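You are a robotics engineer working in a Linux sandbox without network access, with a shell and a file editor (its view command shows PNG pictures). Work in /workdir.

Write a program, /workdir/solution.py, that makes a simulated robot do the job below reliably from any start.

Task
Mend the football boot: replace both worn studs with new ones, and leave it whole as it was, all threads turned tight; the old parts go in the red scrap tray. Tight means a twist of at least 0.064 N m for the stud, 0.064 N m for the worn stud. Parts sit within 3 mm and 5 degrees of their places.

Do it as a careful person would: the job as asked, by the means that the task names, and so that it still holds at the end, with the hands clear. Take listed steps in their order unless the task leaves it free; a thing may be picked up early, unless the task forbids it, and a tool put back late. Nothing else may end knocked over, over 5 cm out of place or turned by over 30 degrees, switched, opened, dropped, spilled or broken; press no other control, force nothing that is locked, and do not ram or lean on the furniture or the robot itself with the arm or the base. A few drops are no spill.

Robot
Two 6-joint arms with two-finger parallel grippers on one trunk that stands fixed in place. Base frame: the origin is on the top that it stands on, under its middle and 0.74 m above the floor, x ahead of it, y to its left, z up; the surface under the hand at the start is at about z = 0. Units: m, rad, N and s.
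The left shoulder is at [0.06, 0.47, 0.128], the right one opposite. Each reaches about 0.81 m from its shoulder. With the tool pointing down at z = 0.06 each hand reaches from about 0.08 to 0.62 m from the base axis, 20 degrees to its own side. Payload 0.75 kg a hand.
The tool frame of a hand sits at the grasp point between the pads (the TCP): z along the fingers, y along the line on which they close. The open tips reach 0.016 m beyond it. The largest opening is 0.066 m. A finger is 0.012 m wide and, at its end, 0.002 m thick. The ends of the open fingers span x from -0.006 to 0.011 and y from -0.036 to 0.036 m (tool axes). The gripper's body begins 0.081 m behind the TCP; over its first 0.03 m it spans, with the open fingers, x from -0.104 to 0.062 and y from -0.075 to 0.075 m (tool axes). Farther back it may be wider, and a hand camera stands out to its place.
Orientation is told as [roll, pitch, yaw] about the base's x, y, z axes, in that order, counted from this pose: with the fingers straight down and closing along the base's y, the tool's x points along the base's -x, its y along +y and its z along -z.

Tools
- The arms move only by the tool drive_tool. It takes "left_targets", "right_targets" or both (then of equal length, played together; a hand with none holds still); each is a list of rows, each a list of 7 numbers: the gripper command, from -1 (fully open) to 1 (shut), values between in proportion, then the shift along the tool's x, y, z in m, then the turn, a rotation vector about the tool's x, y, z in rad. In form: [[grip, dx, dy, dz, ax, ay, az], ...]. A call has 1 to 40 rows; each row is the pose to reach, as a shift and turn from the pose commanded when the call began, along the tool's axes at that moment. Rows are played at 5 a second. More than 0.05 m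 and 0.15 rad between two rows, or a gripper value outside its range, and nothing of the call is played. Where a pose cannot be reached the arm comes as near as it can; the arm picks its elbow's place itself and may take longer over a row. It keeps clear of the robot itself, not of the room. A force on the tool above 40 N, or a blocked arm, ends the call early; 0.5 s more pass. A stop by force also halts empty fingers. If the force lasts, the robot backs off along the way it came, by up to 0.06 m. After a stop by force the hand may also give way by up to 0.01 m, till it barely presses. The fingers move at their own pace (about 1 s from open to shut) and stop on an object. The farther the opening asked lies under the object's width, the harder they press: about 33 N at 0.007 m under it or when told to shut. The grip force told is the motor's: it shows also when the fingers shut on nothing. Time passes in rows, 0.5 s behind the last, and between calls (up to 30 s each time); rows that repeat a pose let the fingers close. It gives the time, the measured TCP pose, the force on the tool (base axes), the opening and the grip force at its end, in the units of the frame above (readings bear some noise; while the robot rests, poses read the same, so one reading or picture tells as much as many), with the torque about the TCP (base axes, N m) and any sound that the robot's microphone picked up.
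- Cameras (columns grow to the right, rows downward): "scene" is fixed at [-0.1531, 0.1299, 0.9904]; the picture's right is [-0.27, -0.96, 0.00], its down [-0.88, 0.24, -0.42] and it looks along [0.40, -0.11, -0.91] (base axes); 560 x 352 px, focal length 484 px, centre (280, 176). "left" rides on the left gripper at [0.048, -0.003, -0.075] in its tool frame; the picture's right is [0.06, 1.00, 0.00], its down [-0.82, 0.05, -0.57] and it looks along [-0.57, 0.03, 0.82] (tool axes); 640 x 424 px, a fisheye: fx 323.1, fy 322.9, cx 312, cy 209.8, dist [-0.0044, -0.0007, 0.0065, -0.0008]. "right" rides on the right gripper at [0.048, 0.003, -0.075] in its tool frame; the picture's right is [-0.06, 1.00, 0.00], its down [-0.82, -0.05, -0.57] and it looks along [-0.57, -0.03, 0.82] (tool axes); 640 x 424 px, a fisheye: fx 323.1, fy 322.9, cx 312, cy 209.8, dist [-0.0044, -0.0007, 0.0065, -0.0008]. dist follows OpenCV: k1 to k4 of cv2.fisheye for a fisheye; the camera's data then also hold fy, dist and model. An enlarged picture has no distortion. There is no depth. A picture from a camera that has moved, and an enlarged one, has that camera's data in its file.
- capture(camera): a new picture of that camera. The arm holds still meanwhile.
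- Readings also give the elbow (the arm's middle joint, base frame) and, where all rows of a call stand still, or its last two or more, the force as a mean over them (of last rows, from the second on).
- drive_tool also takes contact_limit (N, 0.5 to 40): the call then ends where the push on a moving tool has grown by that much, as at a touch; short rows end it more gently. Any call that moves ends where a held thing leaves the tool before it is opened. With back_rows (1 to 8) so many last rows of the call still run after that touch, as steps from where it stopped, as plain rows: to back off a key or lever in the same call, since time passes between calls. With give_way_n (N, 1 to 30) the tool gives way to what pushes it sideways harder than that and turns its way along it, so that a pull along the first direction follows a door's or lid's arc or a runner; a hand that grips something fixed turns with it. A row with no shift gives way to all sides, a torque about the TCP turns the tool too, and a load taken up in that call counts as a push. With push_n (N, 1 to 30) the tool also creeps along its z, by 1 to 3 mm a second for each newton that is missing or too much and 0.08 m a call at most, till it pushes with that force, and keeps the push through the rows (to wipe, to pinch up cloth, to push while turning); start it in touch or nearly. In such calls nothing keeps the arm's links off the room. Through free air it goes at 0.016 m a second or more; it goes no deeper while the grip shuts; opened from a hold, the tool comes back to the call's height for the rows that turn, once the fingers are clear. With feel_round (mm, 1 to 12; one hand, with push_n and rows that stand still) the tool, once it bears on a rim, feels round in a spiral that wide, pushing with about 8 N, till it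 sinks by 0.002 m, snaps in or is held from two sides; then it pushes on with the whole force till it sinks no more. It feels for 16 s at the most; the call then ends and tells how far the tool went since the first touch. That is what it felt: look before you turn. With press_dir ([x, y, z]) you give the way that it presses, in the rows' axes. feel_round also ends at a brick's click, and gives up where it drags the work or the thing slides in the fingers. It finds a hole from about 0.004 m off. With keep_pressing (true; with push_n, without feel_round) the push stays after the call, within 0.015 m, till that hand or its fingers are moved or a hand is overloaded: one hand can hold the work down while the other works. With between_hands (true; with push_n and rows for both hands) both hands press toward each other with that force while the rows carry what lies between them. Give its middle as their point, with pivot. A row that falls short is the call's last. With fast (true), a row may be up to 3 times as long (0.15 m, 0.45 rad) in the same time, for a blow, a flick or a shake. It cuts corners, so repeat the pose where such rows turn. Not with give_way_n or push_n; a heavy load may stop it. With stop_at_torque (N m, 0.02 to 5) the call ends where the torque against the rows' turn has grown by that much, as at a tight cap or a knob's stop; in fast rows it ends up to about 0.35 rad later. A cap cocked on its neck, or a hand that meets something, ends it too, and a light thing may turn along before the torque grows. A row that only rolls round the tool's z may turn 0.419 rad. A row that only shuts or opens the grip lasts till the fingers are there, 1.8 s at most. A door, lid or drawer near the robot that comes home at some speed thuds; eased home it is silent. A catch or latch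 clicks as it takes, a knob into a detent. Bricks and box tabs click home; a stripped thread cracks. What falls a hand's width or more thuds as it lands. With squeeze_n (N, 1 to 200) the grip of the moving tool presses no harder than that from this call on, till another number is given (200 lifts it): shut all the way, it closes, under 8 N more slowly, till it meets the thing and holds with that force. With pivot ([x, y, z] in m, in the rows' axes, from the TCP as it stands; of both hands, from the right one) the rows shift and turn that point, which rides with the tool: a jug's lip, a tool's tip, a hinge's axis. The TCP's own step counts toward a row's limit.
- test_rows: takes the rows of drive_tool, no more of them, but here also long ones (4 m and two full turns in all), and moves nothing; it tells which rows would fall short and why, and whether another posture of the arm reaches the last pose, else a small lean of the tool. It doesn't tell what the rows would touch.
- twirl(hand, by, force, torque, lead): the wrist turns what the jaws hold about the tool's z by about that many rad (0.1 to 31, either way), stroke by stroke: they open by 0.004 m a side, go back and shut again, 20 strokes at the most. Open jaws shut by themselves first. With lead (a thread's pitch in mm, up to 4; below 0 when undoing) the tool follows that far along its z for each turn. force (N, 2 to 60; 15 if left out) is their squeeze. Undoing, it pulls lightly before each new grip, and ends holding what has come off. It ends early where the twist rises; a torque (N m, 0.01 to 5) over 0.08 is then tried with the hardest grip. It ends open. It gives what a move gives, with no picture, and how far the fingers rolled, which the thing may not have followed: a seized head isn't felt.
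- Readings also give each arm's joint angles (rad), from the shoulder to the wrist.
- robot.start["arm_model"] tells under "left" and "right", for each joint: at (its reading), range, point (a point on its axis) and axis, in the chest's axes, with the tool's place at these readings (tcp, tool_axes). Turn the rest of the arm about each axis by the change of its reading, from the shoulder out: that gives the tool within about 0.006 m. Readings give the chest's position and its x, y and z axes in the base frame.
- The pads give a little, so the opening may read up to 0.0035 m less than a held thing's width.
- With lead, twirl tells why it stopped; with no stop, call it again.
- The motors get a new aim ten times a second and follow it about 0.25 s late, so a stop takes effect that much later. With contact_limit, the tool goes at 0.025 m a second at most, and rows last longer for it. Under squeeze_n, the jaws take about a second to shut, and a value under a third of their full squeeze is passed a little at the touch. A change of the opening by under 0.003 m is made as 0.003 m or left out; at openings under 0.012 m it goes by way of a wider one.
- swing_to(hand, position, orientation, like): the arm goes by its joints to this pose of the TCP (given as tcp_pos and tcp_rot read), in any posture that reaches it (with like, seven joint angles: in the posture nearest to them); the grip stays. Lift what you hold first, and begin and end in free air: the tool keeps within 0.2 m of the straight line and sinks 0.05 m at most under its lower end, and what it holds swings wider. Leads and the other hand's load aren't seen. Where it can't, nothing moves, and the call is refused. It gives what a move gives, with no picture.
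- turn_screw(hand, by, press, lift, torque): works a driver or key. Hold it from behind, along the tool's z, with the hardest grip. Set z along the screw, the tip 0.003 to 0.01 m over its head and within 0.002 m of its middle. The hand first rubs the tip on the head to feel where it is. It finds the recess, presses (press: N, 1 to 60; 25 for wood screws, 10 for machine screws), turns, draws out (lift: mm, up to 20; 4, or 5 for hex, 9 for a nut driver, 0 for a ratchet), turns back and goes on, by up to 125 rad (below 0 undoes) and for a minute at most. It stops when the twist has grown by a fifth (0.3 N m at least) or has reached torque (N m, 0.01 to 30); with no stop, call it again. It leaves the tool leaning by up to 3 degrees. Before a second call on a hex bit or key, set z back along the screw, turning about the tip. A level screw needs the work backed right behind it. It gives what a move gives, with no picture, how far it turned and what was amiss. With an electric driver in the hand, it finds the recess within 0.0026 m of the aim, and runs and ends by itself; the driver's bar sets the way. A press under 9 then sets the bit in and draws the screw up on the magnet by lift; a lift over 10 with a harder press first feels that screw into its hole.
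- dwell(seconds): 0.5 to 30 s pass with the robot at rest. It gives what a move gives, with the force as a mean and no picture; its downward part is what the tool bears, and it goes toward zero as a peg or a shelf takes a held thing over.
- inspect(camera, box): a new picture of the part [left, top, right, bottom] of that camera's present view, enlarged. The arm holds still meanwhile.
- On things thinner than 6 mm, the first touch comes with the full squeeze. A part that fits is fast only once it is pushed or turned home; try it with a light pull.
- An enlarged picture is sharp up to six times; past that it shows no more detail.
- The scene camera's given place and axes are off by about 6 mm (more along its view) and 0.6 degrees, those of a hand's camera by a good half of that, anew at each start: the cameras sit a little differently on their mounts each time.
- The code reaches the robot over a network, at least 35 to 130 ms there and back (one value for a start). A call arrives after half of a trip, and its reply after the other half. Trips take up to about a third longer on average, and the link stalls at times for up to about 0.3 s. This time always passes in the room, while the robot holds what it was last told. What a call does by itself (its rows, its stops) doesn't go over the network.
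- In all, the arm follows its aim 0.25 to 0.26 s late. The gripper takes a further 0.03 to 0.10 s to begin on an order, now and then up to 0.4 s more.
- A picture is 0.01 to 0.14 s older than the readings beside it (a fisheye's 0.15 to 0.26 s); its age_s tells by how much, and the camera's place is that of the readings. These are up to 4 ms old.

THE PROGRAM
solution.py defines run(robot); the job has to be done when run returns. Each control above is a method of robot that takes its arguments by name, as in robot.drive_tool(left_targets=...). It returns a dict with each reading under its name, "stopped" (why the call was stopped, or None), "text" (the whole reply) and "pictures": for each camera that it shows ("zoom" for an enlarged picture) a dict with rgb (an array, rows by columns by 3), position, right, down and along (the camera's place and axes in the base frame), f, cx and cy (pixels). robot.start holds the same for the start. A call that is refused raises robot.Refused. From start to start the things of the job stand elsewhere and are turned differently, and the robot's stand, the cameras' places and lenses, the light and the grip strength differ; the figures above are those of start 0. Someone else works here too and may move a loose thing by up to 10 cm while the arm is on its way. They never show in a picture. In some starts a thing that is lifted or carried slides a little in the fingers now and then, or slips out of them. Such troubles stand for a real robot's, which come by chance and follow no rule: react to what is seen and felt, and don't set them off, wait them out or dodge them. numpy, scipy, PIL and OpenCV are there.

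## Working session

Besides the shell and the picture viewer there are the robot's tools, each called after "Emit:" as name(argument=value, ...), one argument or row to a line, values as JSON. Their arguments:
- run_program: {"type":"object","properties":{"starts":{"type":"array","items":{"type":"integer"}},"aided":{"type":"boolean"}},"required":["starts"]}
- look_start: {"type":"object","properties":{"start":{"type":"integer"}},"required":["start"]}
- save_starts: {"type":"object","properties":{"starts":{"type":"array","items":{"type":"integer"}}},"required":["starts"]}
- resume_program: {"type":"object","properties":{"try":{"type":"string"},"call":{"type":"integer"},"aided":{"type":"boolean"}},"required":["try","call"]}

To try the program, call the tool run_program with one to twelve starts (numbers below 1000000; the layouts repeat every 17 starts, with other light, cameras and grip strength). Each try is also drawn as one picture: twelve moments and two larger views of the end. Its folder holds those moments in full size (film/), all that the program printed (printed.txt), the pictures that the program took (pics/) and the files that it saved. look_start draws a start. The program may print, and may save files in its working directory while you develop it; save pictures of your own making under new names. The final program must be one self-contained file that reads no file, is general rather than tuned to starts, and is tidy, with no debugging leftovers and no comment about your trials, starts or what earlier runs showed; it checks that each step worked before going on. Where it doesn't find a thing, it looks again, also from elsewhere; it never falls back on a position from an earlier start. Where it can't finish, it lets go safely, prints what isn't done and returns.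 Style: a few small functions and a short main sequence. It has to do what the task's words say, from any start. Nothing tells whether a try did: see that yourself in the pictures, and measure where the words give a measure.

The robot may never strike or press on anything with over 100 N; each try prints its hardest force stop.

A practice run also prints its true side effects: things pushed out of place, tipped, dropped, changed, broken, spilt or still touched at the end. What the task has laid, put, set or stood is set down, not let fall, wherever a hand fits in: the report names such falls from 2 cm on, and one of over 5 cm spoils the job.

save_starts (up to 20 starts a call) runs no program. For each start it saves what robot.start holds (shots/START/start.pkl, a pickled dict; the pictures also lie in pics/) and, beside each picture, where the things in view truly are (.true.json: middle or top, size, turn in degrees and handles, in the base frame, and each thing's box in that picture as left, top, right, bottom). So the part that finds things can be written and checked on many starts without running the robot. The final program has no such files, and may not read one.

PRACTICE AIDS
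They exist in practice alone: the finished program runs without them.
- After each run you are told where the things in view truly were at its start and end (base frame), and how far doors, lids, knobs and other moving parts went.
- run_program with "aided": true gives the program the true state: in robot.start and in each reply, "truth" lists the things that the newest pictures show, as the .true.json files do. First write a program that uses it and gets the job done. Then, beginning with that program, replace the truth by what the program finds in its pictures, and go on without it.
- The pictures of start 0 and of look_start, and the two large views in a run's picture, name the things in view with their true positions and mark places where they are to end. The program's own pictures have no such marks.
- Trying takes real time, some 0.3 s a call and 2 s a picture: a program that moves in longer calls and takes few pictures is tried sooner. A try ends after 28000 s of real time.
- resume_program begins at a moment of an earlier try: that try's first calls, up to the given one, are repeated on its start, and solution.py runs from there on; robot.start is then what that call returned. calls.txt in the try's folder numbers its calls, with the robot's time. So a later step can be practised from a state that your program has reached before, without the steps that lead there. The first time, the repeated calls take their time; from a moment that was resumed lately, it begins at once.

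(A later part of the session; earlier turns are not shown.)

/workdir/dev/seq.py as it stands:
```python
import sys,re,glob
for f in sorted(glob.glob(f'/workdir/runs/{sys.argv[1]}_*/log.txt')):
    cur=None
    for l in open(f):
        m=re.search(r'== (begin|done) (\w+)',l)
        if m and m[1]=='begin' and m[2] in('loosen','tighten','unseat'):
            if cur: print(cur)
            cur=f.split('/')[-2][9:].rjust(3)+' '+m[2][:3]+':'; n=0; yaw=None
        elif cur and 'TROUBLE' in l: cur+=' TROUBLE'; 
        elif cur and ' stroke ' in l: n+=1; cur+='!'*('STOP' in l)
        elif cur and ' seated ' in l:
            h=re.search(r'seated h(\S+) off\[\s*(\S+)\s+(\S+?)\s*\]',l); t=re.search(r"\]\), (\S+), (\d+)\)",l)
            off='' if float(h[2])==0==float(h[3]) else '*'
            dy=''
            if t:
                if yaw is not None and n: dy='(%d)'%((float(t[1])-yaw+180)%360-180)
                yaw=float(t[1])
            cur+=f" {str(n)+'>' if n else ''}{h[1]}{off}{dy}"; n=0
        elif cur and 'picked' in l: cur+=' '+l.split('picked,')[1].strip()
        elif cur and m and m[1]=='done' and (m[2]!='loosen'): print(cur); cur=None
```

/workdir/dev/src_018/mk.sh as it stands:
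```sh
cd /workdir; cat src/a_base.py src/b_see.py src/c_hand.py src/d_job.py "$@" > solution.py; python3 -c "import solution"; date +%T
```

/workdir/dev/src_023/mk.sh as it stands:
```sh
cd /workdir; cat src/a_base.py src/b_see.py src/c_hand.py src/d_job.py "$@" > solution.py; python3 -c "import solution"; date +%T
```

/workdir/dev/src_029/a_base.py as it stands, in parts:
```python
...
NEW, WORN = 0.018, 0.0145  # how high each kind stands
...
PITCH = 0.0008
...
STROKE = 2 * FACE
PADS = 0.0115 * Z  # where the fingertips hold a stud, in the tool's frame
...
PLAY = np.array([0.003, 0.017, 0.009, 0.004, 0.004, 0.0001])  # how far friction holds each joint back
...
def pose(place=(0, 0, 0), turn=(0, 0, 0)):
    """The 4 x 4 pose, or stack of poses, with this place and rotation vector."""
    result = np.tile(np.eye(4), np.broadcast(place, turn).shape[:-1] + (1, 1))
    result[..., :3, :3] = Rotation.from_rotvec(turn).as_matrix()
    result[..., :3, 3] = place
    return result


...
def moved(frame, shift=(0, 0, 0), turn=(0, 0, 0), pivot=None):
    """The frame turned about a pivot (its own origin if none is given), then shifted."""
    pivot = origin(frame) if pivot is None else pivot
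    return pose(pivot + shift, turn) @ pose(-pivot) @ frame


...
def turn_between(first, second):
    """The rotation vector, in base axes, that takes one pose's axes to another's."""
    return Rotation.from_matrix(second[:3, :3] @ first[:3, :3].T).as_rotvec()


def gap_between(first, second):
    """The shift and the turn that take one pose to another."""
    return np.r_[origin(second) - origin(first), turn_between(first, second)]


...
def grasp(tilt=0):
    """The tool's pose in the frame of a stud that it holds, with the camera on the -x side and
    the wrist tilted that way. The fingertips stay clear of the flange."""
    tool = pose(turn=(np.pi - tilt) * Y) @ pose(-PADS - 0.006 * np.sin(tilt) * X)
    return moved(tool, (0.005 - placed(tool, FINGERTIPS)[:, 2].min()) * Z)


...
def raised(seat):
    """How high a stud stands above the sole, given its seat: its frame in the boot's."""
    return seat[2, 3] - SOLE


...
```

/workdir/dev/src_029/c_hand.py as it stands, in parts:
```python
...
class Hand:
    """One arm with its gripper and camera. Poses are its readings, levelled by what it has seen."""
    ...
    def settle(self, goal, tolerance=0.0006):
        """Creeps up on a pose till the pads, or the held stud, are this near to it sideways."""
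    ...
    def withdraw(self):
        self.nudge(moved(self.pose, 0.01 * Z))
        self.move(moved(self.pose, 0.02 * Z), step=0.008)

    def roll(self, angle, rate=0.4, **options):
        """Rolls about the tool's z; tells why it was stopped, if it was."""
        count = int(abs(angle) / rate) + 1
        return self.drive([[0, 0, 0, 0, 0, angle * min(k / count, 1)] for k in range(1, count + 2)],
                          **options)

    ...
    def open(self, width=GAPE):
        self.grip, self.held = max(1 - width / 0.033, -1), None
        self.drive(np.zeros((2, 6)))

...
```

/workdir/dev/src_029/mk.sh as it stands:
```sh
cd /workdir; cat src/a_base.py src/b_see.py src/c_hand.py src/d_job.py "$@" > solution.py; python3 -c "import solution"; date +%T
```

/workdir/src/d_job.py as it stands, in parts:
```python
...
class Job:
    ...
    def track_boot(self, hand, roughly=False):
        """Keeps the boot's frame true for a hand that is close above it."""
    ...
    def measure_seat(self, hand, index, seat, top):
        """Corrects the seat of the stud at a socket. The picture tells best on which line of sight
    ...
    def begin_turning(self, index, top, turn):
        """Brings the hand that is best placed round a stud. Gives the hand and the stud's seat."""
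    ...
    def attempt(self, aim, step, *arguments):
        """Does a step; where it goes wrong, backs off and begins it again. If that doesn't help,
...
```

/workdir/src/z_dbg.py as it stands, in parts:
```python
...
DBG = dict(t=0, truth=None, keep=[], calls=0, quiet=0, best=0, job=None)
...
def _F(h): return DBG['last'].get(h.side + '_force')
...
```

Emit:
run_program(
  starts=[14,9,16,17,18,20,21,22,29,31,33,36],
  aided=true,
)

```text
start 14: the program ran to its end; ended at 1384 s after 931 calls; force stops 0; side effects: none; picture: runs/029_start14/film.png
truly, at the start (base frame, m): football boot middle [0.263, 0.032, 0.074], turned -141.0 degrees; stud middle [0.19, -0.166, 0.037], turned -106.0 degrees; stud middle [0.198, -0.048, 0.154], turned -141.0 degrees; stud middle [0.256, 0.063, 0.154], turned -141.0 degrees; stud middle [0.176, -0.214, 0.037], turned -106.0 degrees; stud middle [0.296, 0.094, 0.154], turned -141.0 degrees; stud middle [0.331, 0.052, 0.154], turned -141.0 degrees; worn stud middle [0.171, -0.016, 0.152], turned -141.0 degrees; worn stud middle [0.292, 0.02, 0.152], turned -141.0 degrees; red scrap tray top [0.153, 0.25, 0.004], turned -106.0 degrees; stud block middle [0.183, -0.19, 0.015], turned -106.0 degrees; red scrap tray middle [0.153, 0.25, 0.013], turned -106.0 degrees
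truly, at the end (base frame, m): football boot middle [0.262, 0.033, 0.074], turned -141.0 degrees; stud middle [0.292, 0.021, 0.154], turned -8.0 degrees; stud middle [0.197, -0.047, 0.154], turned -141.0 degrees; stud middle [0.256, 0.064, 0.154], turned -141.0 degrees; stud middle [0.171, -0.014, 0.154], turned -68.0 degrees; stud middle [0.296, 0.095, 0.154], turned -141.0 degrees; stud middle [0.33, 0.053, 0.154], turned -141.0 degrees; worn stud middle [0.151, 0.229, 0.013], turned 112.0 degrees; worn stud middle [0.158, 0.267, 0.013], turned -138.0 degrees; red scrap tray top [0.153, 0.25, 0.004], turned -106.0 degrees; red scrap tray middle [0.153, 0.25, 0.013], turned -106.0 degrees; stud block middle [0.183, -0.192, 0.015], turned -107.0 degrees
real 1915 s

start 9: the program ran to its end; ended at 1414 s after 979 calls; force stops 0; side effects: none; picture: runs/029_start9/film.png
truly, at the start (base frame, m): football boot middle [0.258, -0.016, 0.074], turned -90.0 degrees; stud middle [0.207, -0.206, 0.037], turned -88.0 degrees; stud middle [0.279, -0.117, 0.154], turned -90.0 degrees; stud middle [0.23, -0.001, 0.154], turned -90.0 degrees; stud middle [0.208, -0.256, 0.037], turned -88.0 degrees; stud middle [0.233, 0.049, 0.154], turned -90.0 degrees; stud middle [0.287, 0.049, 0.154], turned -90.0 degrees; worn stud middle [0.237, -0.117, 0.152], turned -90.0 degrees; worn stud middle [0.286, -0.001, 0.152], turned -90.0 degrees; red scrap tray top [0.189, 0.221, 0.004], turned -104.0 degrees; stud block middle [0.207, -0.231, 0.015], turned -88.0 degrees; red scrap tray middle [0.189, 0.221, 0.013], turned -104.0 degrees
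truly, at the end (base frame, m): football boot middle [0.258, -0.017, 0.074], turned -90.0 degrees; stud middle [0.236, -0.118, 0.154], turned -92.0 degrees; stud middle [0.278, -0.118, 0.154], turned -90.0 degrees; stud middle [0.23, -0.002, 0.154], turned -90.0 degrees; stud middle [0.286, -0.002, 0.154], turned -33.0 degrees; stud middle [0.232, 0.048, 0.154], turned -90.0 degrees; stud middle [0.286, 0.048, 0.154], turned -90.0 degrees; worn stud middle [0.183, 0.2, 0.013], turned 131.0 degrees; worn stud middle [0.195, 0.241, 0.013], turned -41.0 degrees; red scrap tray top [0.189, 0.221, 0.004], turned -104.0 degrees; stud block middle [0.206, -0.233, 0.015], turned -88.0 degrees; red scrap tray middle [0.189, 0.221, 0.013], turned -104.0 degrees
real 1918 s

start 16: the program ran to its end; ended at 1530 s after 1038 calls; force stops 0; side effects: none; picture: runs/029_start16/film.png
truly, at the start (base frame, m): football boot middle [0.371, 0.052, 0.074], turned -65.0 degrees; stud middle [0.288, -0.186, 0.037], turned -76.0 degrees; stud middle [0.432, -0.031, 0.154], turned -65.0 degrees; stud middle [0.339, 0.054, 0.154], turned -65.0 degrees; stud middle [0.3, -0.235, 0.037], turned -76.0 degrees; stud middle [0.32, 0.1, 0.154], turned -65.0 degrees; stud middle [0.369, 0.123, 0.154], turned -65.0 degrees; worn stud middle [0.394, -0.048, 0.152], turned -65.0 degrees; worn stud middle [0.39, 0.077, 0.152], turned -65.0 degrees; red scrap tray top [0.315, 0.336, 0.004], turned -110.0 degrees; stud block middle [0.294, -0.211, 0.015], turned -76.0 degrees; red scrap tray middle [0.315, 0.336, 0.013], turned -110.0 degrees
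truly, at the end (base frame, m): football boot middle [0.371, 0.052, 0.074], turned -65.0 degrees; stud middle [0.39, 0.078, 0.154], turned -81.0 degrees; stud middle [0.433, -0.03, 0.154], turned -65.0 degrees; stud middle [0.34, 0.054, 0.154], turned -65.0 degrees; stud middle [0.396, -0.048, 0.154], turned -46.0 degrees; stud middle [0.32, 0.1, 0.154], turned -65.0 degrees; stud middle [0.369, 0.123, 0.154], turned -65.0 degrees; worn stud middle [0.31, 0.333, 0.012], turned 54.0 degrees; worn stud middle [0.322, 0.356, 0.013], turned 98.0 degrees; red scrap tray top [0.316, 0.336, 0.004], turned -110.0 degrees; red scrap tray middle [0.316, 0.336, 0.013], turned -110.0 degrees; stud block middle [0.292, -0.213, 0.015], turned -77.0 degrees
real 1958 s
[209 #149] ?? TROUBLE ("the right hand didn't get hold of the stud",) f[371  52  74]-65/0 
[377 #267] ?? TROUBLE ("the stud doesn't show clearly",) f[371  52  74]-65/0 s[ 288 -186

start 17: the program ran to its end; ended at 1300 s after 885 calls; force stops 0; side effects: none; picture: runs/029_start17/film.png
truly, at the start (base frame, m): football boot middle [0.199, -0.016, 0.074], turned -52.0 degrees; stud middle [0.292, -0.234, 0.037], turned -74.0 degrees; stud middle [0.277, -0.083, 0.154], turned -52.0 degrees; stud middle [0.167, -0.022, 0.154], turned -52.0 degrees; stud middle [0.306, -0.282, 0.037], turned -74.0 degrees; stud middle [0.138, 0.019, 0.154], turned -52.0 degrees; stud middle [0.181, 0.052, 0.154], turned -52.0 degrees; worn stud middle [0.244, -0.109, 0.152], turned -52.0 degrees; worn stud middle [0.212, 0.013, 0.152], turned -52.0 degrees; red scrap tray top [0.323, 0.265, 0.004], turned -69.0 degrees; stud block middle [0.299, -0.258, 0.015], turned -74.0 degrees; red scrap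 tray middle [0.323, 0.265, 0.013], turned -69.0 degrees
truly, at the end (base frame, m): football boot middle [0.198, -0.018, 0.074], turned -53.0 degrees; stud middle [0.211, 0.011, 0.154], turned -27.0 degrees; stud middle [0.276, -0.085, 0.154], turned -52.0 degrees; stud middle [0.167, -0.023, 0.154], turned -53.0 degrees; stud middle [0.243, -0.111, 0.154], turned -9.0 degrees; stud middle [0.138, 0.018, 0.154], turned -52.0 degrees; stud middle [0.181, 0.051, 0.154], turned -52.0 degrees; worn stud middle [0.339, 0.249, 0.013], turned -155.0 degrees; worn stud middle [0.318, 0.278, 0.014], turned 81.0 degrees; red scrap tray top [0.323, 0.265, 0.004], turned -69.0 degrees; stud block middle [0.296, -0.259, 0.015], turned -74.0 degrees; red scrap tray middle [0.323, 0.265, 0.013], turned -69.0 degrees
real 1790 s

start 18: the program ran to its end; ended at 1373 s after 912 calls; force stops 0; side effects: none; picture: runs/029_start18/film.png
truly, at the start (base frame, m): football boot middle [0.239, 0.048, 0.074], turned -77.0 degrees; stud middle [0.172, -0.201, 0.037], turned -124.0 degrees; stud middle [0.282, -0.046, 0.154], turned -77.0 degrees; stud middle [0.209, 0.056, 0.154], turned -77.0 degrees; stud middle [0.145, -0.243, 0.037], turned -124.0 degrees; stud middle [0.2, 0.106, 0.154], turned -77.0 degrees; stud middle [0.252, 0.118, 0.154], turned -77.0 degrees; worn stud middle [0.241, -0.055, 0.152], turned -77.0 degrees; worn stud middle [0.263, 0.069, 0.152], turned -77.0 degrees; red scrap tray top [0.151, 0.268, 0.004], turned -89.0 degrees; stud block middle [0.159, -0.222, 0.015], turned -124.0 degrees; red scrap tray middle [0.151, 0.268, 0.013], turned -89.0 degrees
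truly, at the end (base frame, m): football boot middle [0.239, 0.046, 0.074], turned -78.0 degrees; stud middle [0.263, 0.067, 0.154], turned -66.0 degrees; stud middle [0.281, -0.048, 0.154], turned -78.0 degrees; stud middle [0.208, 0.055, 0.154], turned -78.0 degrees; stud middle [0.24, -0.057, 0.154], turned -80.0 degrees; stud middle [0.2, 0.104, 0.154], turned -78.0 degrees; stud middle [0.252, 0.115, 0.154], turned -78.0 degrees; worn stud middle [0.145, 0.253, 0.013], turned 116.0 degrees; worn stud middle [0.15, 0.284, 0.013], turned -155.0 degrees; red scrap tray top [0.151, 0.268, 0.004], turned -89.0 degrees; red scrap tray middle [0.151, 0.268, 0.013], turned -89.0 degrees; stud block middle [0.157, -0.224, 0.015], turned -124.0 degrees
real 1876 s

start 20: the program ran to its end; ended at 1343 s after 929 calls; force stops 0; side effects: none; picture: runs/029_start20/film.png
truly, at the start (base frame, m): football boot middle [0.295, 0.046, 0.074], turned -122.0 degrees; stud middle [0.259, -0.189, 0.037], turned -96.0 degrees; stud middle [0.26, -0.051, 0.154], turned -122.0 degrees; stud middle [0.279, 0.074, 0.154], turned -122.0 degrees; stud middle [0.254, -0.238, 0.037], turned -96.0 degrees; stud middle [0.306, 0.115, 0.154], turned -122.0 degrees; stud middle [0.352, 0.087, 0.154], turned -122.0 degrees; worn stud middle [0.224, -0.029, 0.152], turned -122.0 degrees; worn stud middle [0.326, 0.045, 0.152], turned -122.0 degrees; red scrap tray top [0.262, 0.335, 0.004], turned -85.0 degrees; stud block middle [0.257, -0.214, 0.015], turned -96.0 degrees; red scrap tray middle [0.262, 0.335, 0.013], turned -85.0 degrees
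truly, at the end (base frame, m): football boot middle [0.295, 0.047, 0.074], turned -122.0 degrees; stud middle [0.224, -0.028, 0.154], turned 12.0 degrees; stud middle [0.26, -0.05, 0.154], turned -122.0 degrees; stud middle [0.279, 0.074, 0.154], turned -122.0 degrees; stud middle [0.327, 0.045, 0.154], turned -104.0 degrees; stud middle [0.307, 0.116, 0.154], turned -122.0 degrees; stud middle [0.353, 0.087, 0.154], turned -122.0 degrees; worn stud middle [0.259, 0.318, 0.013], turned 160.0 degrees; worn stud middle [0.261, 0.355, 0.013], turned -89.0 degrees; red scrap tray top [0.262, 0.335, 0.004], turned -85.0 degrees; red scrap tray middle [0.262, 0.335, 0.013], turned -85.0 degrees; stud block middle [0.257, -0.214, 0.015], turned -95.0 degrees
real 1847 s

start 21: the program ran to its end; ended at 1390 s after 953 calls; force stops 0; side effects: none; picture: runs/029_start21/film.png
truly, at the start (base frame, m): football boot middle [0.189, -0.016, 0.074], turned -127.0 degrees; stud middle [0.097, -0.222, 0.037], turned -98.0 degrees; stud middle [0.146, -0.109, 0.154], turned -127.0 degrees; stud middle [0.176, 0.013, 0.154], turned -127.0 degrees; stud middle [0.09, -0.272, 0.037], turned -98.0 degrees; stud middle [0.207, 0.052, 0.154], turned -127.0 degrees; stud middle [0.251, 0.02, 0.154], turned -127.0 degrees; worn stud middle [0.112, -0.084, 0.152], turned -127.0 degrees; worn stud middle [0.221, -0.02, 0.152], turned -127.0 degrees; red scrap tray top [0.107, 0.267, 0.004], turned -71.0 degrees; stud block middle [0.093, -0.247, 0.015], turned -98.0 degrees; red scrap tray middle [0.107, 0.267, 0.013], turned -71.0 degrees
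truly, at the end (base frame, m): football boot middle [0.19, -0.019, 0.074], turned -127.0 degrees; stud middle [0.221, -0.024, 0.154], turned 6.0 degrees; stud middle [0.145, -0.112, 0.154], turned -127.0 degrees; stud middle [0.176, 0.01, 0.154], turned -127.0 degrees; stud middle [0.112, -0.087, 0.154], turned -54.0 degrees; stud middle [0.208, 0.049, 0.154], turned -127.0 degrees; stud middle [0.251, 0.016, 0.154], turned -127.0 degrees; worn stud middle [0.113, 0.252, 0.013], turned -133.0 degrees; worn stud middle [0.103, 0.283, 0.013], turned 118.0 degrees; red scrap tray top [0.107, 0.267, 0.004], turned -71.0 degrees; red scrap tray middle [0.107, 0.267, 0.013], turned -71.0 degrees; stud block middle [0.092, -0.25, 0.015], turned -98.0 degrees
real 1953 s

start 22: the program ran to its end; ended at 1379 s after 951 calls; force stops 0; side effects: none; picture: runs/029_start22/film.png
truly, at the start (base frame, m): football boot middle [0.216, -0.001, 0.074], turned -116.0 degrees; stud middle [0.334, -0.235, 0.037], turned -84.0 degrees; stud middle [0.191, -0.101, 0.154], turned -116.0 degrees; stud middle [0.197, 0.024, 0.154], turned -116.0 degrees; stud middle [0.338, -0.285, 0.037], turned -84.0 degrees; stud middle [0.221, 0.069, 0.154], turned -116.0 degrees; stud middle [0.269, 0.045, 0.154], turned -116.0 degrees; worn stud middle [0.153, -0.083, 0.152], turned -116.0 degrees; worn stud middle [0.247, 0.0, 0.152], turned -116.0 degrees; red scrap tray top [0.298, 0.235, 0.004], turned -62.0 degrees; stud block middle [0.336, -0.26, 0.015], turned -84.0 degrees; red scrap tray middle [0.298, 0.235, 0.013], turned -62.0 degrees
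truly, at the end (base frame, m): football boot middle [0.216, -0.001, 0.074], turned -116.0 degrees; stud middle [0.153, -0.082, 0.154], turned 17.0 degrees; stud middle [0.191, -0.101, 0.154], turned -116.0 degrees; stud middle [0.197, 0.025, 0.154], turned -116.0 degrees; stud middle [0.248, 0.001, 0.154], turned -49.0 degrees; stud middle [0.221, 0.069, 0.154], turned -116.0 degrees; stud middle [0.27, 0.046, 0.154], turned -116.0 degrees; worn stud middle [0.305, 0.212, 0.013], turned -127.0 degrees; worn stud middle [0.29, 0.247, 0.014], turned 148.0 degrees; red scrap tray top [0.298, 0.235, 0.004], turned -62.0 degrees; stud block middle [0.334, -0.262, 0.015], turned -85.0 degrees; red scrap tray middle [0.298, 0.235, 0.013], turned -62.0 degrees
real 1906 s

start 29: the program ran to its end; ended at 1347 s after 900 calls; force stops 0; side effects: none; picture: runs/029_start29/film.png
truly, at the start (base frame, m): football boot middle [0.148, 0.069, 0.074], turned -96.0 degrees; stud middle [0.235, -0.184, 0.037], turned -94.0 degrees; stud middle [0.159, -0.033, 0.154], turned -96.0 degrees; stud middle [0.122, 0.087, 0.154], turned -96.0 degrees; stud middle [0.232, -0.234, 0.037], turned -94.0 degrees; stud middle [0.129, 0.137, 0.154], turned -96.0 degrees; stud middle [0.183, 0.131, 0.154], turned -96.0 degrees; worn stud middle [0.117, -0.029, 0.152], turned -96.0 degrees; worn stud middle [0.178, 0.081, 0.152], turned -96.0 degrees; red scrap tray top [0.19, 0.335, 0.004], turned -111.0 degrees; stud block middle [0.234, -0.209, 0.015], turned -94.0 degrees; red scrap tray middle [0.19, 0.335, 0.013], turned -111.0 degrees
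truly, at the end (base frame, m): football boot middle [0.148, 0.069, 0.074], turned -96.0 degrees; stud middle [0.178, 0.081, 0.154], turned -52.0 degrees; stud middle [0.159, -0.034, 0.154], turned -96.0 degrees; stud middle [0.122, 0.087, 0.154], turned -96.0 degrees; stud middle [0.117, -0.029, 0.154], turned -88.0 degrees; stud middle [0.129, 0.136, 0.154], turned -96.0 degrees; stud middle [0.183, 0.131, 0.154], turned -96.0 degrees; worn stud middle [0.178, 0.317, 0.013], turned -167.0 degrees; worn stud middle [0.197, 0.35, 0.013], turned 118.0 degrees; red scrap tray top [0.19, 0.335, 0.004], turned -111.0 degrees; red scrap tray middle [0.19, 0.335, 0.013], turned -111.0 degrees; stud block middle [0.234, -0.209, 0.015], turned -94.0 degrees
real 1817 s

start 31: the program ran to its end; ended at 1357 s after 940 calls; force stops 0; side effects: none; picture: runs/029_start31/film.png
truly, at the start (base frame, m): football boot middle [0.263, 0.032, 0.074], turned -141.0 degrees; stud middle [0.19, -0.166, 0.037], turned -106.0 degrees; stud middle [0.198, -0.048, 0.154], turned -141.0 degrees; stud middle [0.256, 0.063, 0.154], turned -141.0 degrees; stud middle [0.176, -0.214, 0.037], turned -106.0 degrees; stud middle [0.296, 0.094, 0.154], turned -141.0 degrees; stud middle [0.331, 0.052, 0.154], turned -141.0 degrees; worn stud middle [0.171, -0.016, 0.152], turned -141.0 degrees; worn stud middle [0.292, 0.02, 0.152], turned -141.0 degrees; red scrap tray top [0.153, 0.25, 0.004], turned -106.0 degrees; stud block middle [0.183, -0.19, 0.015], turned -106.0 degrees; red scrap tray middle [0.153, 0.25, 0.013], turned -106.0 degrees
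truly, at the end (base frame, m): football boot middle [0.263, 0.032, 0.074], turned -141.0 degrees; stud middle [0.292, 0.02, 0.154], turned -22.0 degrees; stud middle [0.198, -0.048, 0.154], turned -141.0 degrees; stud middle [0.257, 0.063, 0.154], turned -141.0 degrees; stud middle [0.171, -0.016, 0.154], turned -68.0 degrees; stud middle [0.296, 0.093, 0.154], turned -141.0 degrees; stud middle [0.331, 0.052, 0.154], turned -141.0 degrees; worn stud middle [0.149, 0.235, 0.013], turned -11.0 degrees; worn stud middle [0.157, 0.269, 0.013], turned -139.0 degrees; red scrap tray top [0.153, 0.25, 0.004], turned -106.0 degrees; red scrap tray middle [0.153, 0.25, 0.013], turned -106.0 degrees; stud block middle [0.183, -0.192, 0.015], turned -106.0 degrees
real 1868 s

start 33: the program ran to its end; ended at 1444 s after 995 calls; force stops 0; side effects: none; picture: runs/029_start33/film.png
truly, at the start (base frame, m): football boot middle [0.371, 0.052, 0.074], turned -65.0 degrees; stud middle [0.288, -0.186, 0.037], turned -76.0 degrees; stud middle [0.432, -0.031, 0.154], turned -65.0 degrees; stud middle [0.339, 0.054, 0.154], turned -65.0 degrees; stud middle [0.3, -0.235, 0.037], turned -76.0 degrees; stud middle [0.32, 0.1, 0.154], turned -65.0 degrees; stud middle [0.369, 0.123, 0.154], turned -65.0 degrees; worn stud middle [0.394, -0.048, 0.152], turned -65.0 degrees; worn stud middle [0.39, 0.078, 0.152], turned -65.0 degrees; red scrap tray top [0.315, 0.336, 0.004], turned -110.0 degrees; stud block middle [0.294, -0.21, 0.015], turned -76.0 degrees; red scrap tray middle [0.315, 0.336, 0.013], turned -110.0 degrees
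truly, at the end (base frame, m): football boot middle [0.376, 0.053, 0.074], turned -63.0 degrees; stud middle [0.394, 0.079, 0.154], turned -129.0 degrees; stud middle [0.441, -0.027, 0.154], turned -63.0 degrees; stud middle [0.344, 0.054, 0.154], turned -63.0 degrees; stud middle [0.403, -0.047, 0.154], turned -39.0 degrees; stud middle [0.323, 0.099, 0.154], turned -63.0 degrees; stud middle [0.372, 0.124, 0.154], turned -63.0 degrees; worn stud middle [0.312, 0.326, 0.013], turned 35.0 degrees; worn stud middle [0.322, 0.359, 0.013], turned -135.0 degrees; red scrap tray top [0.315, 0.336, 0.004], turned -110.0 degrees; red scrap tray middle [0.315, 0.336, 0.013], turned -110.0 degrees; stud block middle [0.293, -0.211, 0.015], turned -77.0 degrees
real 1914 s

start 36: the program ran to its end; ended at 1382 s after 938 calls; force stops 0; side effects: none; picture: runs/029_start36/film.png
truly, at the start (base frame, m): football boot middle [0.206, -0.001, 0.074], turned -61.0 degrees; stud middle [0.244, -0.238, 0.037], turned -91.0 degrees; stud middle [0.273, -0.079, 0.154], turned -61.0 degrees; stud middle [0.174, -0.002, 0.154], turned -61.0 degrees; stud middle [0.244, -0.288, 0.037], turned -91.0 degrees; stud middle [0.151, 0.043, 0.154], turned -61.0 degrees; stud middle [0.198, 0.069, 0.154], turned -61.0 degrees; worn stud middle [0.237, -0.1, 0.152], turned -61.0 degrees; worn stud middle [0.223, 0.026, 0.152], turned -61.0 degrees; red scrap tray top [0.253, 0.235, 0.004], turned -100.0 degrees; stud block middle [0.244, -0.263, 0.015], turned -91.0 degrees; red scrap tray middle [0.253, 0.235, 0.013], turned -100.0 degrees
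truly, at the end (base frame, m): football boot middle [0.206, -0.001, 0.074], turned -60.0 degrees; stud middle [0.223, 0.026, 0.154], turned -3.0 degrees; stud middle [0.275, -0.078, 0.154], turned -60.0 degrees; stud middle [0.175, -0.002, 0.154], turned -60.0 degrees; stud middle [0.238, -0.099, 0.154], turned -17.0 degrees; stud middle [0.152, 0.043, 0.154], turned -60.0 degrees; stud middle [0.199, 0.07, 0.154], turned -60.0 degrees; worn stud middle [0.246, 0.225, 0.013], turned -162.0 degrees; worn stud middle [0.26, 0.255, 0.014], turned 83.0 degrees; red scrap tray top [0.253, 0.235, 0.004], turned -100.0 degrees; stud block middle [0.243, -0.267, 0.015], turned -91.0 degrees; red scrap tray middle [0.253, 0.235, 0.013], turned -100.0 degrees
real 1901 s
```

```bash
cd /workdir; cp -r src dev/src_029; show(){ n=$(grep -n "$2" runs/029_start$1/log.txt | head -1 | cut -d: -f1); sed -n "$((n-$3)),$((n+$4))p" runs/029_start$1/log.txt | cut -c1-200; }; show 16 "get hold" 12 8; echo; show 16 "show clearly" 14 5; echo; for f in runs/029_*/log.txt; do grep -H "? \|!!" $f | grep -v "torque grew\|changed by as much" | cut -c6-150; done; python3 dev/seq.py 029 | grep "tig" | awk '{printf "%s %s %s %s | %s %s %s\n",$1,$3,$4,$5,$(NF-2),$(NF-1),$NF}' | paste - -
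```

```text
[132 #101]    seated h1.8 off[0. 0.] spin118.4 q0.90 raw [ 0.1  0.  -0.3] ax[-0.5  0.2] yaw-0.0 [('w', ([394., -48., 154.]), -67.0, 0)]
[144 #105]    stroke 4 calls f12 op12.4/12.4 twist -0.01/-0.03 F[0.3, 2.2, 5.3]/[-1.0, -1.6, 1.5] end err [0.9 0.8 0.1] 
[152 #110]    stroke 5 calls f12 op12.4/12.4 twist 0.01/0.05 F[-2.9, -4.1, -0.8]/[-1.1, -0.3, 5.0] end err [-1.1 -0.5  0.8] 
[162 #116]    stroke 6 calls f12 op12.4/12.4 twist 0.01/0.03 F[2.0, 2.1, 3.0]/[1.7, 1.3, 5.4] end err [ 0.2 -0.  -1.6] 
[163 #118]    level r n91 b3 slant[-3.5 -3.1] rise-4.3 -> [374.4  54. ] -67.9 | tool in it [100.6 -21.5 171.4] ax[ 0.2 -0.7] yaw118.5
[164 #120]    seated h2.7 off[0. 0.] spin117.4 q0.91 raw [ 0.2  0.  -0.4] ax[-0.5  0.2] yaw0.0 [('w', ([394., -48., 155.]), -68.0, 0)]
[174 #124]    stroke 4 calls f12 op12.4/12.4 twist -0.03/0.06 F[-2.8, -3.5, 0.0]/[1.5, 0.9, 5.2] end err [ 0.6 -0.5  1.1] 
[189 #135]    stroke 11 calls f12 op12.4/12.4 twist 0.01/0.02 F[-1.5, -1.5, 0.1]/[-3.3, -3.7, -6.5] end err [ 0.   0.1 -6.2] 
[192 #138]       nudge want[0.1 0.5 3. ] got[ 0.5  0.9 10. ] op28.4 F[-2.9, -4.9, -1.5]
[201 #143]    stroke 8 calls f12 op12.4/12.4 twist 0.00/0.03 F[2.6, 3.8, 6.5]/[-3.2, -2.5, 0.7] end err [-0.7  0.5  4.5] 
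[202 #145]    level r n92 b3 slant[-3.5 -3.1] rise-4.2 -> [374.3  53.8] -68.0 | tool in it [101.8 -20.4 167.5] ax[ 0.4 -1. ] yaw117.6
[203 #147]    seated h3.4 off[0. 0.] spin116.8 q0.92 raw [ 0.2  0.1 -0.4] ax[-0.5  0.2] yaw0.0 [('w', ([394., -48., 156.]), -68.0, 0)]
[209 #149] ?? TROUBLE ("the right hand didn't get hold of the stud",) f[371  52  74]-65/0 s[ 288 -186   37]-76/0 s[432 -31 154]-65/0 s[339  54 154]-65/0 s[ 300 -235   37]-76/0 s[320 100 154]-65/0 s[36
[216 #154]       nudge want[ 0.  0. 10.] got[ 9.8 -7.2 12.5] op28.0 F[-4.0, -4.6, -2.6]
[217 #155]    withdrew [10.5 -4.2 20.2]
[226 #160]    level l n335 b6 slant[-0.6  3.2] rise0.1 -> [372.  46.] -64.9 | tool in it [ -9.1  -2.8 280.4] ax[10.5 -0.3] yaw86.9
[226 #160]    sockets nwwnnn
[226 #160] == begin loosen
[235 #164]    level r n273 b6 slant[-3.7 -3.6] rise-3.7 -> [371.   51.5] -66.9 | tool in it [ 58.  -35.5 273.6] ax[-3.7 15.6] yaw92.8
[235 #164]    sockets nwwnnn
[241 #169]    level r n180 b5 slant[-3.7 -3.2] rise-4.4 -> [373.4  52.7] -67.5 | tool in it [101.8 -23.5 214. ] ax[-2.2  2.5] yaw60.2

[319 #226]       nudge want[-0.7 -0.5  0.4] got[  0.4   1.6 -10.9] op28.4 F[5.6, 5.8, 0.9]
[332 #235]    stroke 10 calls f12 op12.4/12.4 twist 0.01/0.02 F[2.0, 2.3, 0.1]/[2.7, 3.2, 6.1] end err [ 2.  -0.8  0.7] 
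[333 #237]    level r n77 b2 slant[-3.3 -3.2] rise-4.4 -> [374.1  53.7] -67.8 | tool in it [ 99.4 -22.3 172.1] ax[ 0.3 -0.3] yaw115.5
[335 #239]    seated h4.4 off[0. 0.] spin114.7 q0.91 raw [ 0.2  0.1 -0.3] ax[-0.7  0.1] yaw-0.0 [('w', ([394., -48., 157.]), 170.0, 0)]
[350 #249]    stroke 10 calls f12 op12.4/12.4 twist 0.01/-0.02 F[-2.3, -3.6, -0.7]/[0.5, 1.4, 4.5] end err [0.2 0.2 6.5] 
[352 #251]    level r n83 b2 slant[-3.3 -3.2] rise-4.2 -> [374.2  54. ] -67.9 | tool in it [101.4 -21.3 166.6] ax[ 0.5 -0.8] yaw115.3
[353 #253]    seated h4.2 off[0. 0.] spin109.0 q0.90 raw [-0.1  0.4  0.2] ax[-0.8  0.1] yaw0.0 [('w', ([394., -48., 157.]), -76.0, 0)]
[357 #254]       nudge want[0.1 0.5 6.5] got[-0.8 -0.3 13.6] op28.4 F[-3.6, -4.8, -2.5]
[364 #258]    !! drive_tool None ['heard: thud']
[366 #259]    stroke 6 calls f12 op17.4/17.4 twist -0.02/-0.03 F[-2.5, -2.5, -0.9]/[-3.1, -4.6, -2.1] end err [ 0.7 -0.9  4.2] 
[367 #261]    level r n113 b4 slant[-3.3 -3.1] rise-3.8 -> [374.2  53.7] -67.8 | tool in it [ 99.7 -21.2 169. ] ax[ 0.8 -1.1] yaw109.1
[368 #263] ?  stud fit failed, share 0.18 reach 0.0025 n3
[373 #265] ?  stud fit failed, share 0.19 reach 0.0055 n3
[377 #267] ?  stud fit failed, share 0.30 reach 0.0085 n3
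[377 #267] ?? TROUBLE ("the stud doesn't show clearly",) f[371  52  74]-65/0 s[ 288 -186   37]-76/0 s[433 -31 154]-65/0 s[339  54 154]-65/0 s[ 300 -235   37]-76/0 s[320 100 154]-65/0 s[369 123 154]-65
[388 #273]    withdrew [ 0.5  1.  26.1]
[397 #278]    level l n329 b6 slant[-0.6  3. ] rise0.1 -> [372.2  46.2] -64.8 | tool in it [ -6.6  -0.3 282. ] ax[11.1 -0.3] yaw86.9
[397 #278]    sockets n.wnnn
[401 #280]    find_tray [331.6 339.6   0. ] ax[0. 0.] yaw70.6
[406 #284]    find_tray [320.3 340.5   0. ] ax[0. 0.] yaw69.4

029_start16/log.txt:[209 #149] ?? TROUBLE ("the right hand didn't get hold of the stud",) f[371  52  74]-65/0 s[ 288 -186   37]-76/0 s[432 -31 15
029_start16/log.txt:[364 #258]    !! drive_tool None ['heard: thud']
029_start16/log.txt:[368 #263] ?  stud fit failed, share 0.18 reach 0.0025 n3
029_start16/log.txt:[373 #265] ?  stud fit failed, share 0.19 reach 0.0055 n3
029_start16/log.txt:[377 #267] ?  stud fit failed, share 0.30 reach 0.0085 n3
029_start16/log.txt:[377 #267] ?? TROUBLE ("the stud doesn't show clearly",) f[371  52  74]-65/0 s[ 288 -186   37]-76/0 s[433 -31 154]-65/0 s[339
029_start33/log.txt:[646 #461]    !! drive_tool stopped in row 4 (right hand): the held thing left the tool; the commanded pose is now the ['stop
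029_start33/log.txt:[697 #494]    !! drive_tool stopped in row 7 (right hand): the held thing left the tool; the commanded pose is now the ['stop
14 4.4 4.9 3>3.9(1) | 3>0.2(54)! 1>-0.0(-9)! 1>0.2(0)	14 5.0 4.9 3>4.1(1) | 3>1.0(1)! 3>0.2(38)! 1>0.0(0)
16 5.3 4.8 3>4.2(2) | 3>1.0(1)! 3>0.3(15)! 1>0.1(0)	16 4.8 4.9 3>4.0(2) | 3>1.0(1)! 3>0.1(37)! 1>0.1(0)
17 4.7 5.0 3>4.2(0) | 3>1.0(0)! 3>0.1(42)! 1>0.1(0)	17 5.0 4.8 3>4.0(1) | 3>0.9(1)! 3>0.2(25)! 1>0.0(-1)
18 5.0 4.8 3>4.1(0) | 3>1.1(0)! 3>0.3(30)! 1>0.4(-3)	18 4.7 4.7 3>4.1(0) | 3>1.0(0)! 3>0.1(39)! 1>0.4(0)
20 4.9 4.7 3>4.2(1) | 3>0.7(1)! 3>0.1(38)! 1>0.1(0)	20 5.0 5.1 3>4.3(0) | 3>1.4(1)! 3>0.5(13)! 1>0.4(0)
21 4.7 4.9 3>4.3(2) | 3>1.3(1)! 3>0.4(40)! 1>0.6(-2)	21 5.4 4.9 3>4.1(1) | 3>1.0(0)! 3>0.4(41)! 1>0.3(0)
22 5.2 4.7 3>4.0(2) | 3>0.7(1)! 3>-0.0(35)! 1>0.0(0)	22 5.0 5.0 3>4.1(2) | 3>1.1(1)! 3>0.4(5)! 1>0.4(-2)
29 5.2 4.7 3>4.1(1) | 3>0.9(1)! 3>0.1(5)! 1>0.2(-1)	29 4.8 4.7 3>4.1(1) | 3>0.9(1)! 3>0.1(41)! 1>0.2(0)
31 4.6 5.0 3>4.1(1) | 3>0.8(1)! 3>0.2(47)! 1>0.2(0)	31 4.9 4.9 3>4.1(2) | 3>1.1(1)! 3>0.2(26)! 1>0.3(-4)
33 4.7 4.8 3>4.2(1) | 3>0.2(5)! 2>0.2(-37)! 1>0.2(0)	33 4.6 4.7 3>4.1(0) | 3>0.2(2)! 1>0.2(-10)! 1>0.2(-3)
36 4.8 4.9 3>4.1(2) | 3>0.8(1)! 3>0.5(36)! 1>0.3(0)	36 5.1 4.7 3>3.9(1) | 3>0.8(1)! 3>0.0(26)! 1>0.2(-3)
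9 4.7 5.2 3>4.3(0) | 3>1.1(0)! 3>0.3(28)! 1>0.3(-1)	9 5.2 4.7 3>3.9(0) | 3>0.7(0)! 3>0.2(26)! 1>0.4(0)
```

View /workdir/runs/029_start33/film.png

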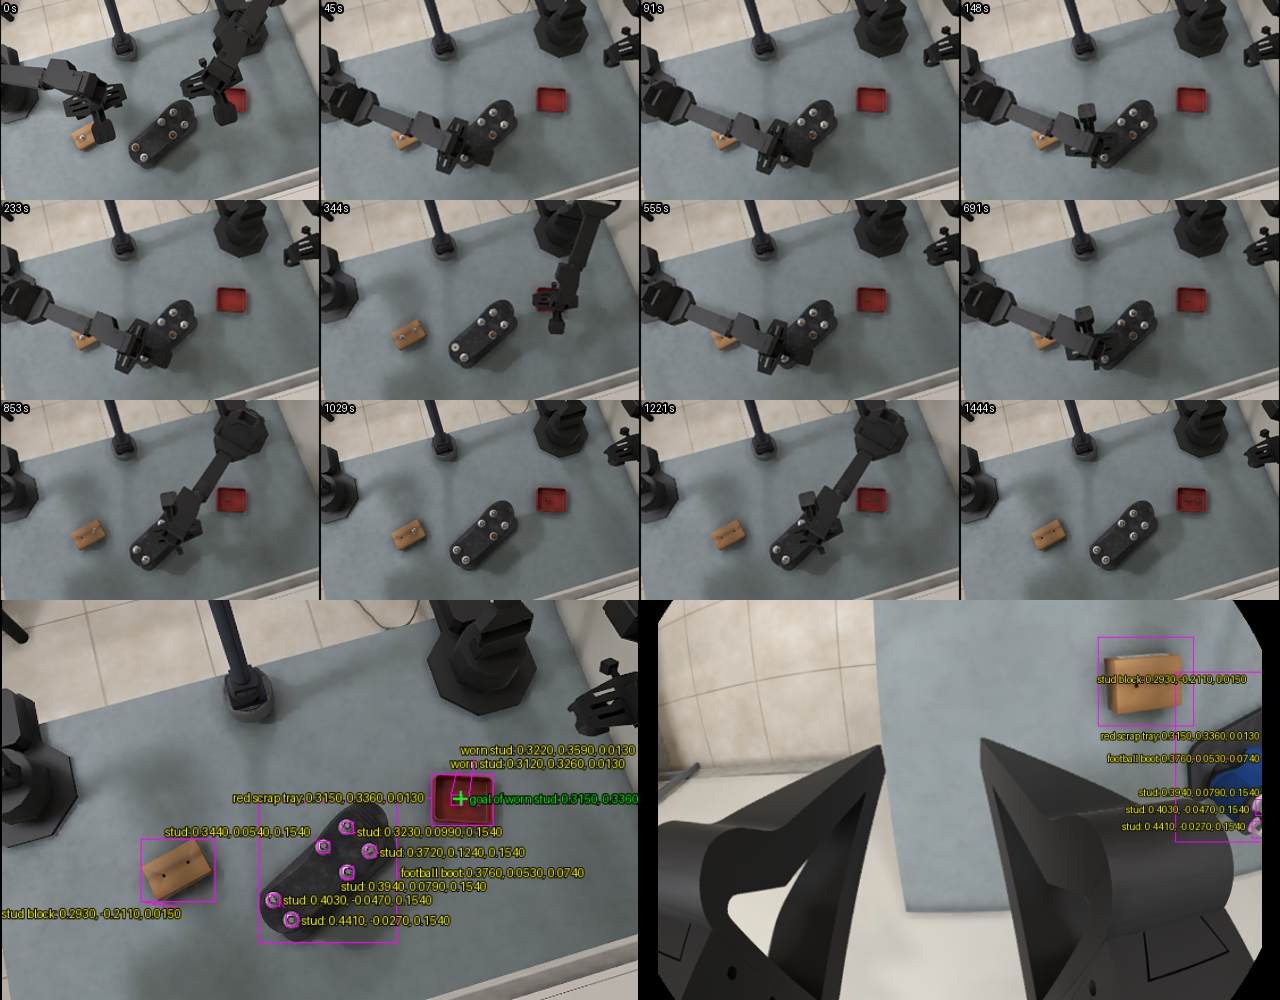

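```bash
cd /workdir; cat > dev/x7.py <<'E'
REC = []; V = dict(v='A', tag='')
def _rows_of(h, steps):
    shift, turn = np.split(h.jacobian(0 * Z) @ steps, 2)
    return np.r_[shift @ h.read[:3, :3], turn @ h.read[:3, :3]]
_drive = Hand.drive
def drive(h, rows, **o):
    r0, l0, q0 = h.pose, h.lead.copy(), DBG['last'][h.side + '_joint angles']
    want = solve(h.jacobian(0 * Z), gap_between(h.read, h.read @ pose(rows[-1][:3], rows[-1][3:])))
    s = _drive(h, rows, **o)
    REC.append(dict(v=V['v'], tag=V['tag'], p0=r0, p1=h.pose, l0=l0, l1=h.lead.copy(), q0=q0, q1=DBG['last'][h.side + '_joint angles'], want=want, goal=V.get('goal'), op=h.opening, F=_F(h), stop=s))
    return s
Hand.drive = drive
_nud = Hand.nudge
def nudge(h, goal, tip=PADS):
    V['tag'] = 'nudge'
    if V['v'] != 'C': return _nud(h, goal, tip)
    jacobian, gap = h.jacobian(tip), gap_between(h.pose @ pose(tip), goal @ pose(tip))
    gap[2] *= abs(gap[2]) > 0.0012
    steps, lean = solve(jacobian, gap), solve(jacobian, np.r_[0, 0, 0, jacobian[3:, 1]])
    if abs(steps[1]) < 0.022 * abs(lean[1]): steps -= lean * steps[1] / lean[1]
    pulse = steps + 0.8 * np.abs(np.tanh(4 * steps / PLAY)) * (np.sign(steps) * PLAY - h.lead)
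    final = steps - h.lead; l0, r0 = h.lead.copy(), h.read
    s = h.drive([_rows_of(h, pulse)] * 3 + [_rows_of(h, final)])
    done = solve(h.jacobian(0 * Z), gap_between(r0, h.read))
    h.lead = np.clip(np.clip(l0 + pulse - done, -PLAY, PLAY) + final - pulse, -PLAY, PLAY)
    return s
Hand.nudge = nudge
def stroke(job, h, seat, turn, force):
    start = job.boot @ seat @ moved(grasp(), 0.0005 * Z); V['goal'] = start
    h.settle(start, 0.001)
    if V['v'] == 'B':
        V['tag'] = 'relax'; h.drive([_rows_of(h, -h.lead)])
    if V['v'] == 'D':
        V['tag'] = 'dwell'; h.drive(np.zeros((3, 6)))
    V['tag'] = 'shut'; h.grip = 1; h.drive(np.zeros((2, 6)), squeeze_n=force)
    if h.opening > 0.0105: V['tag'] = 'roll'; h.roll(turn)
    V['tag'] = 'open'; h.open()
    V['tag'] = 'back'; h.roll(turn_between(h.pose, start) @ start[:3, 2])
def _run(robot):
    job = Job(robot); job.attempt('prepare', job.prepare)
    order = 'ABCD' * 4; order = order[int(abs(job.right.mount[0]) * 1e5) % 4:]
    try:
        for k, turn in enumerate((-STROKE, STROKE, -STROKE, STROKE)):
            V.update(v='A', goal=None); DBG['quiet'] = 0
            h, seat = job.begin_turning(1, WORN, turn); DBG['quiet'] = 1
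            for b in range(3):
                V['v'] = order[3 * k + b]
                for _ in range(4 if k == 0 else 3):
                    stroke(job, h, seat, turn, 25 if raised(seat) < 0.001 else 12); seat = moved(seat, -np.sign(turn) * PITCH / 3 * Z)
                job.track_boot(h); seat = job.measure_seat(h, 1, seat, WORN)
            V.update(v='A', goal=None); h.withdraw()
    finally: pickle.dump(REC, open('rec.pkl', 'wb'))
E
sh src/mk.sh src/z_dbg.py dev/x7.py
```

```text
17:35:32
```

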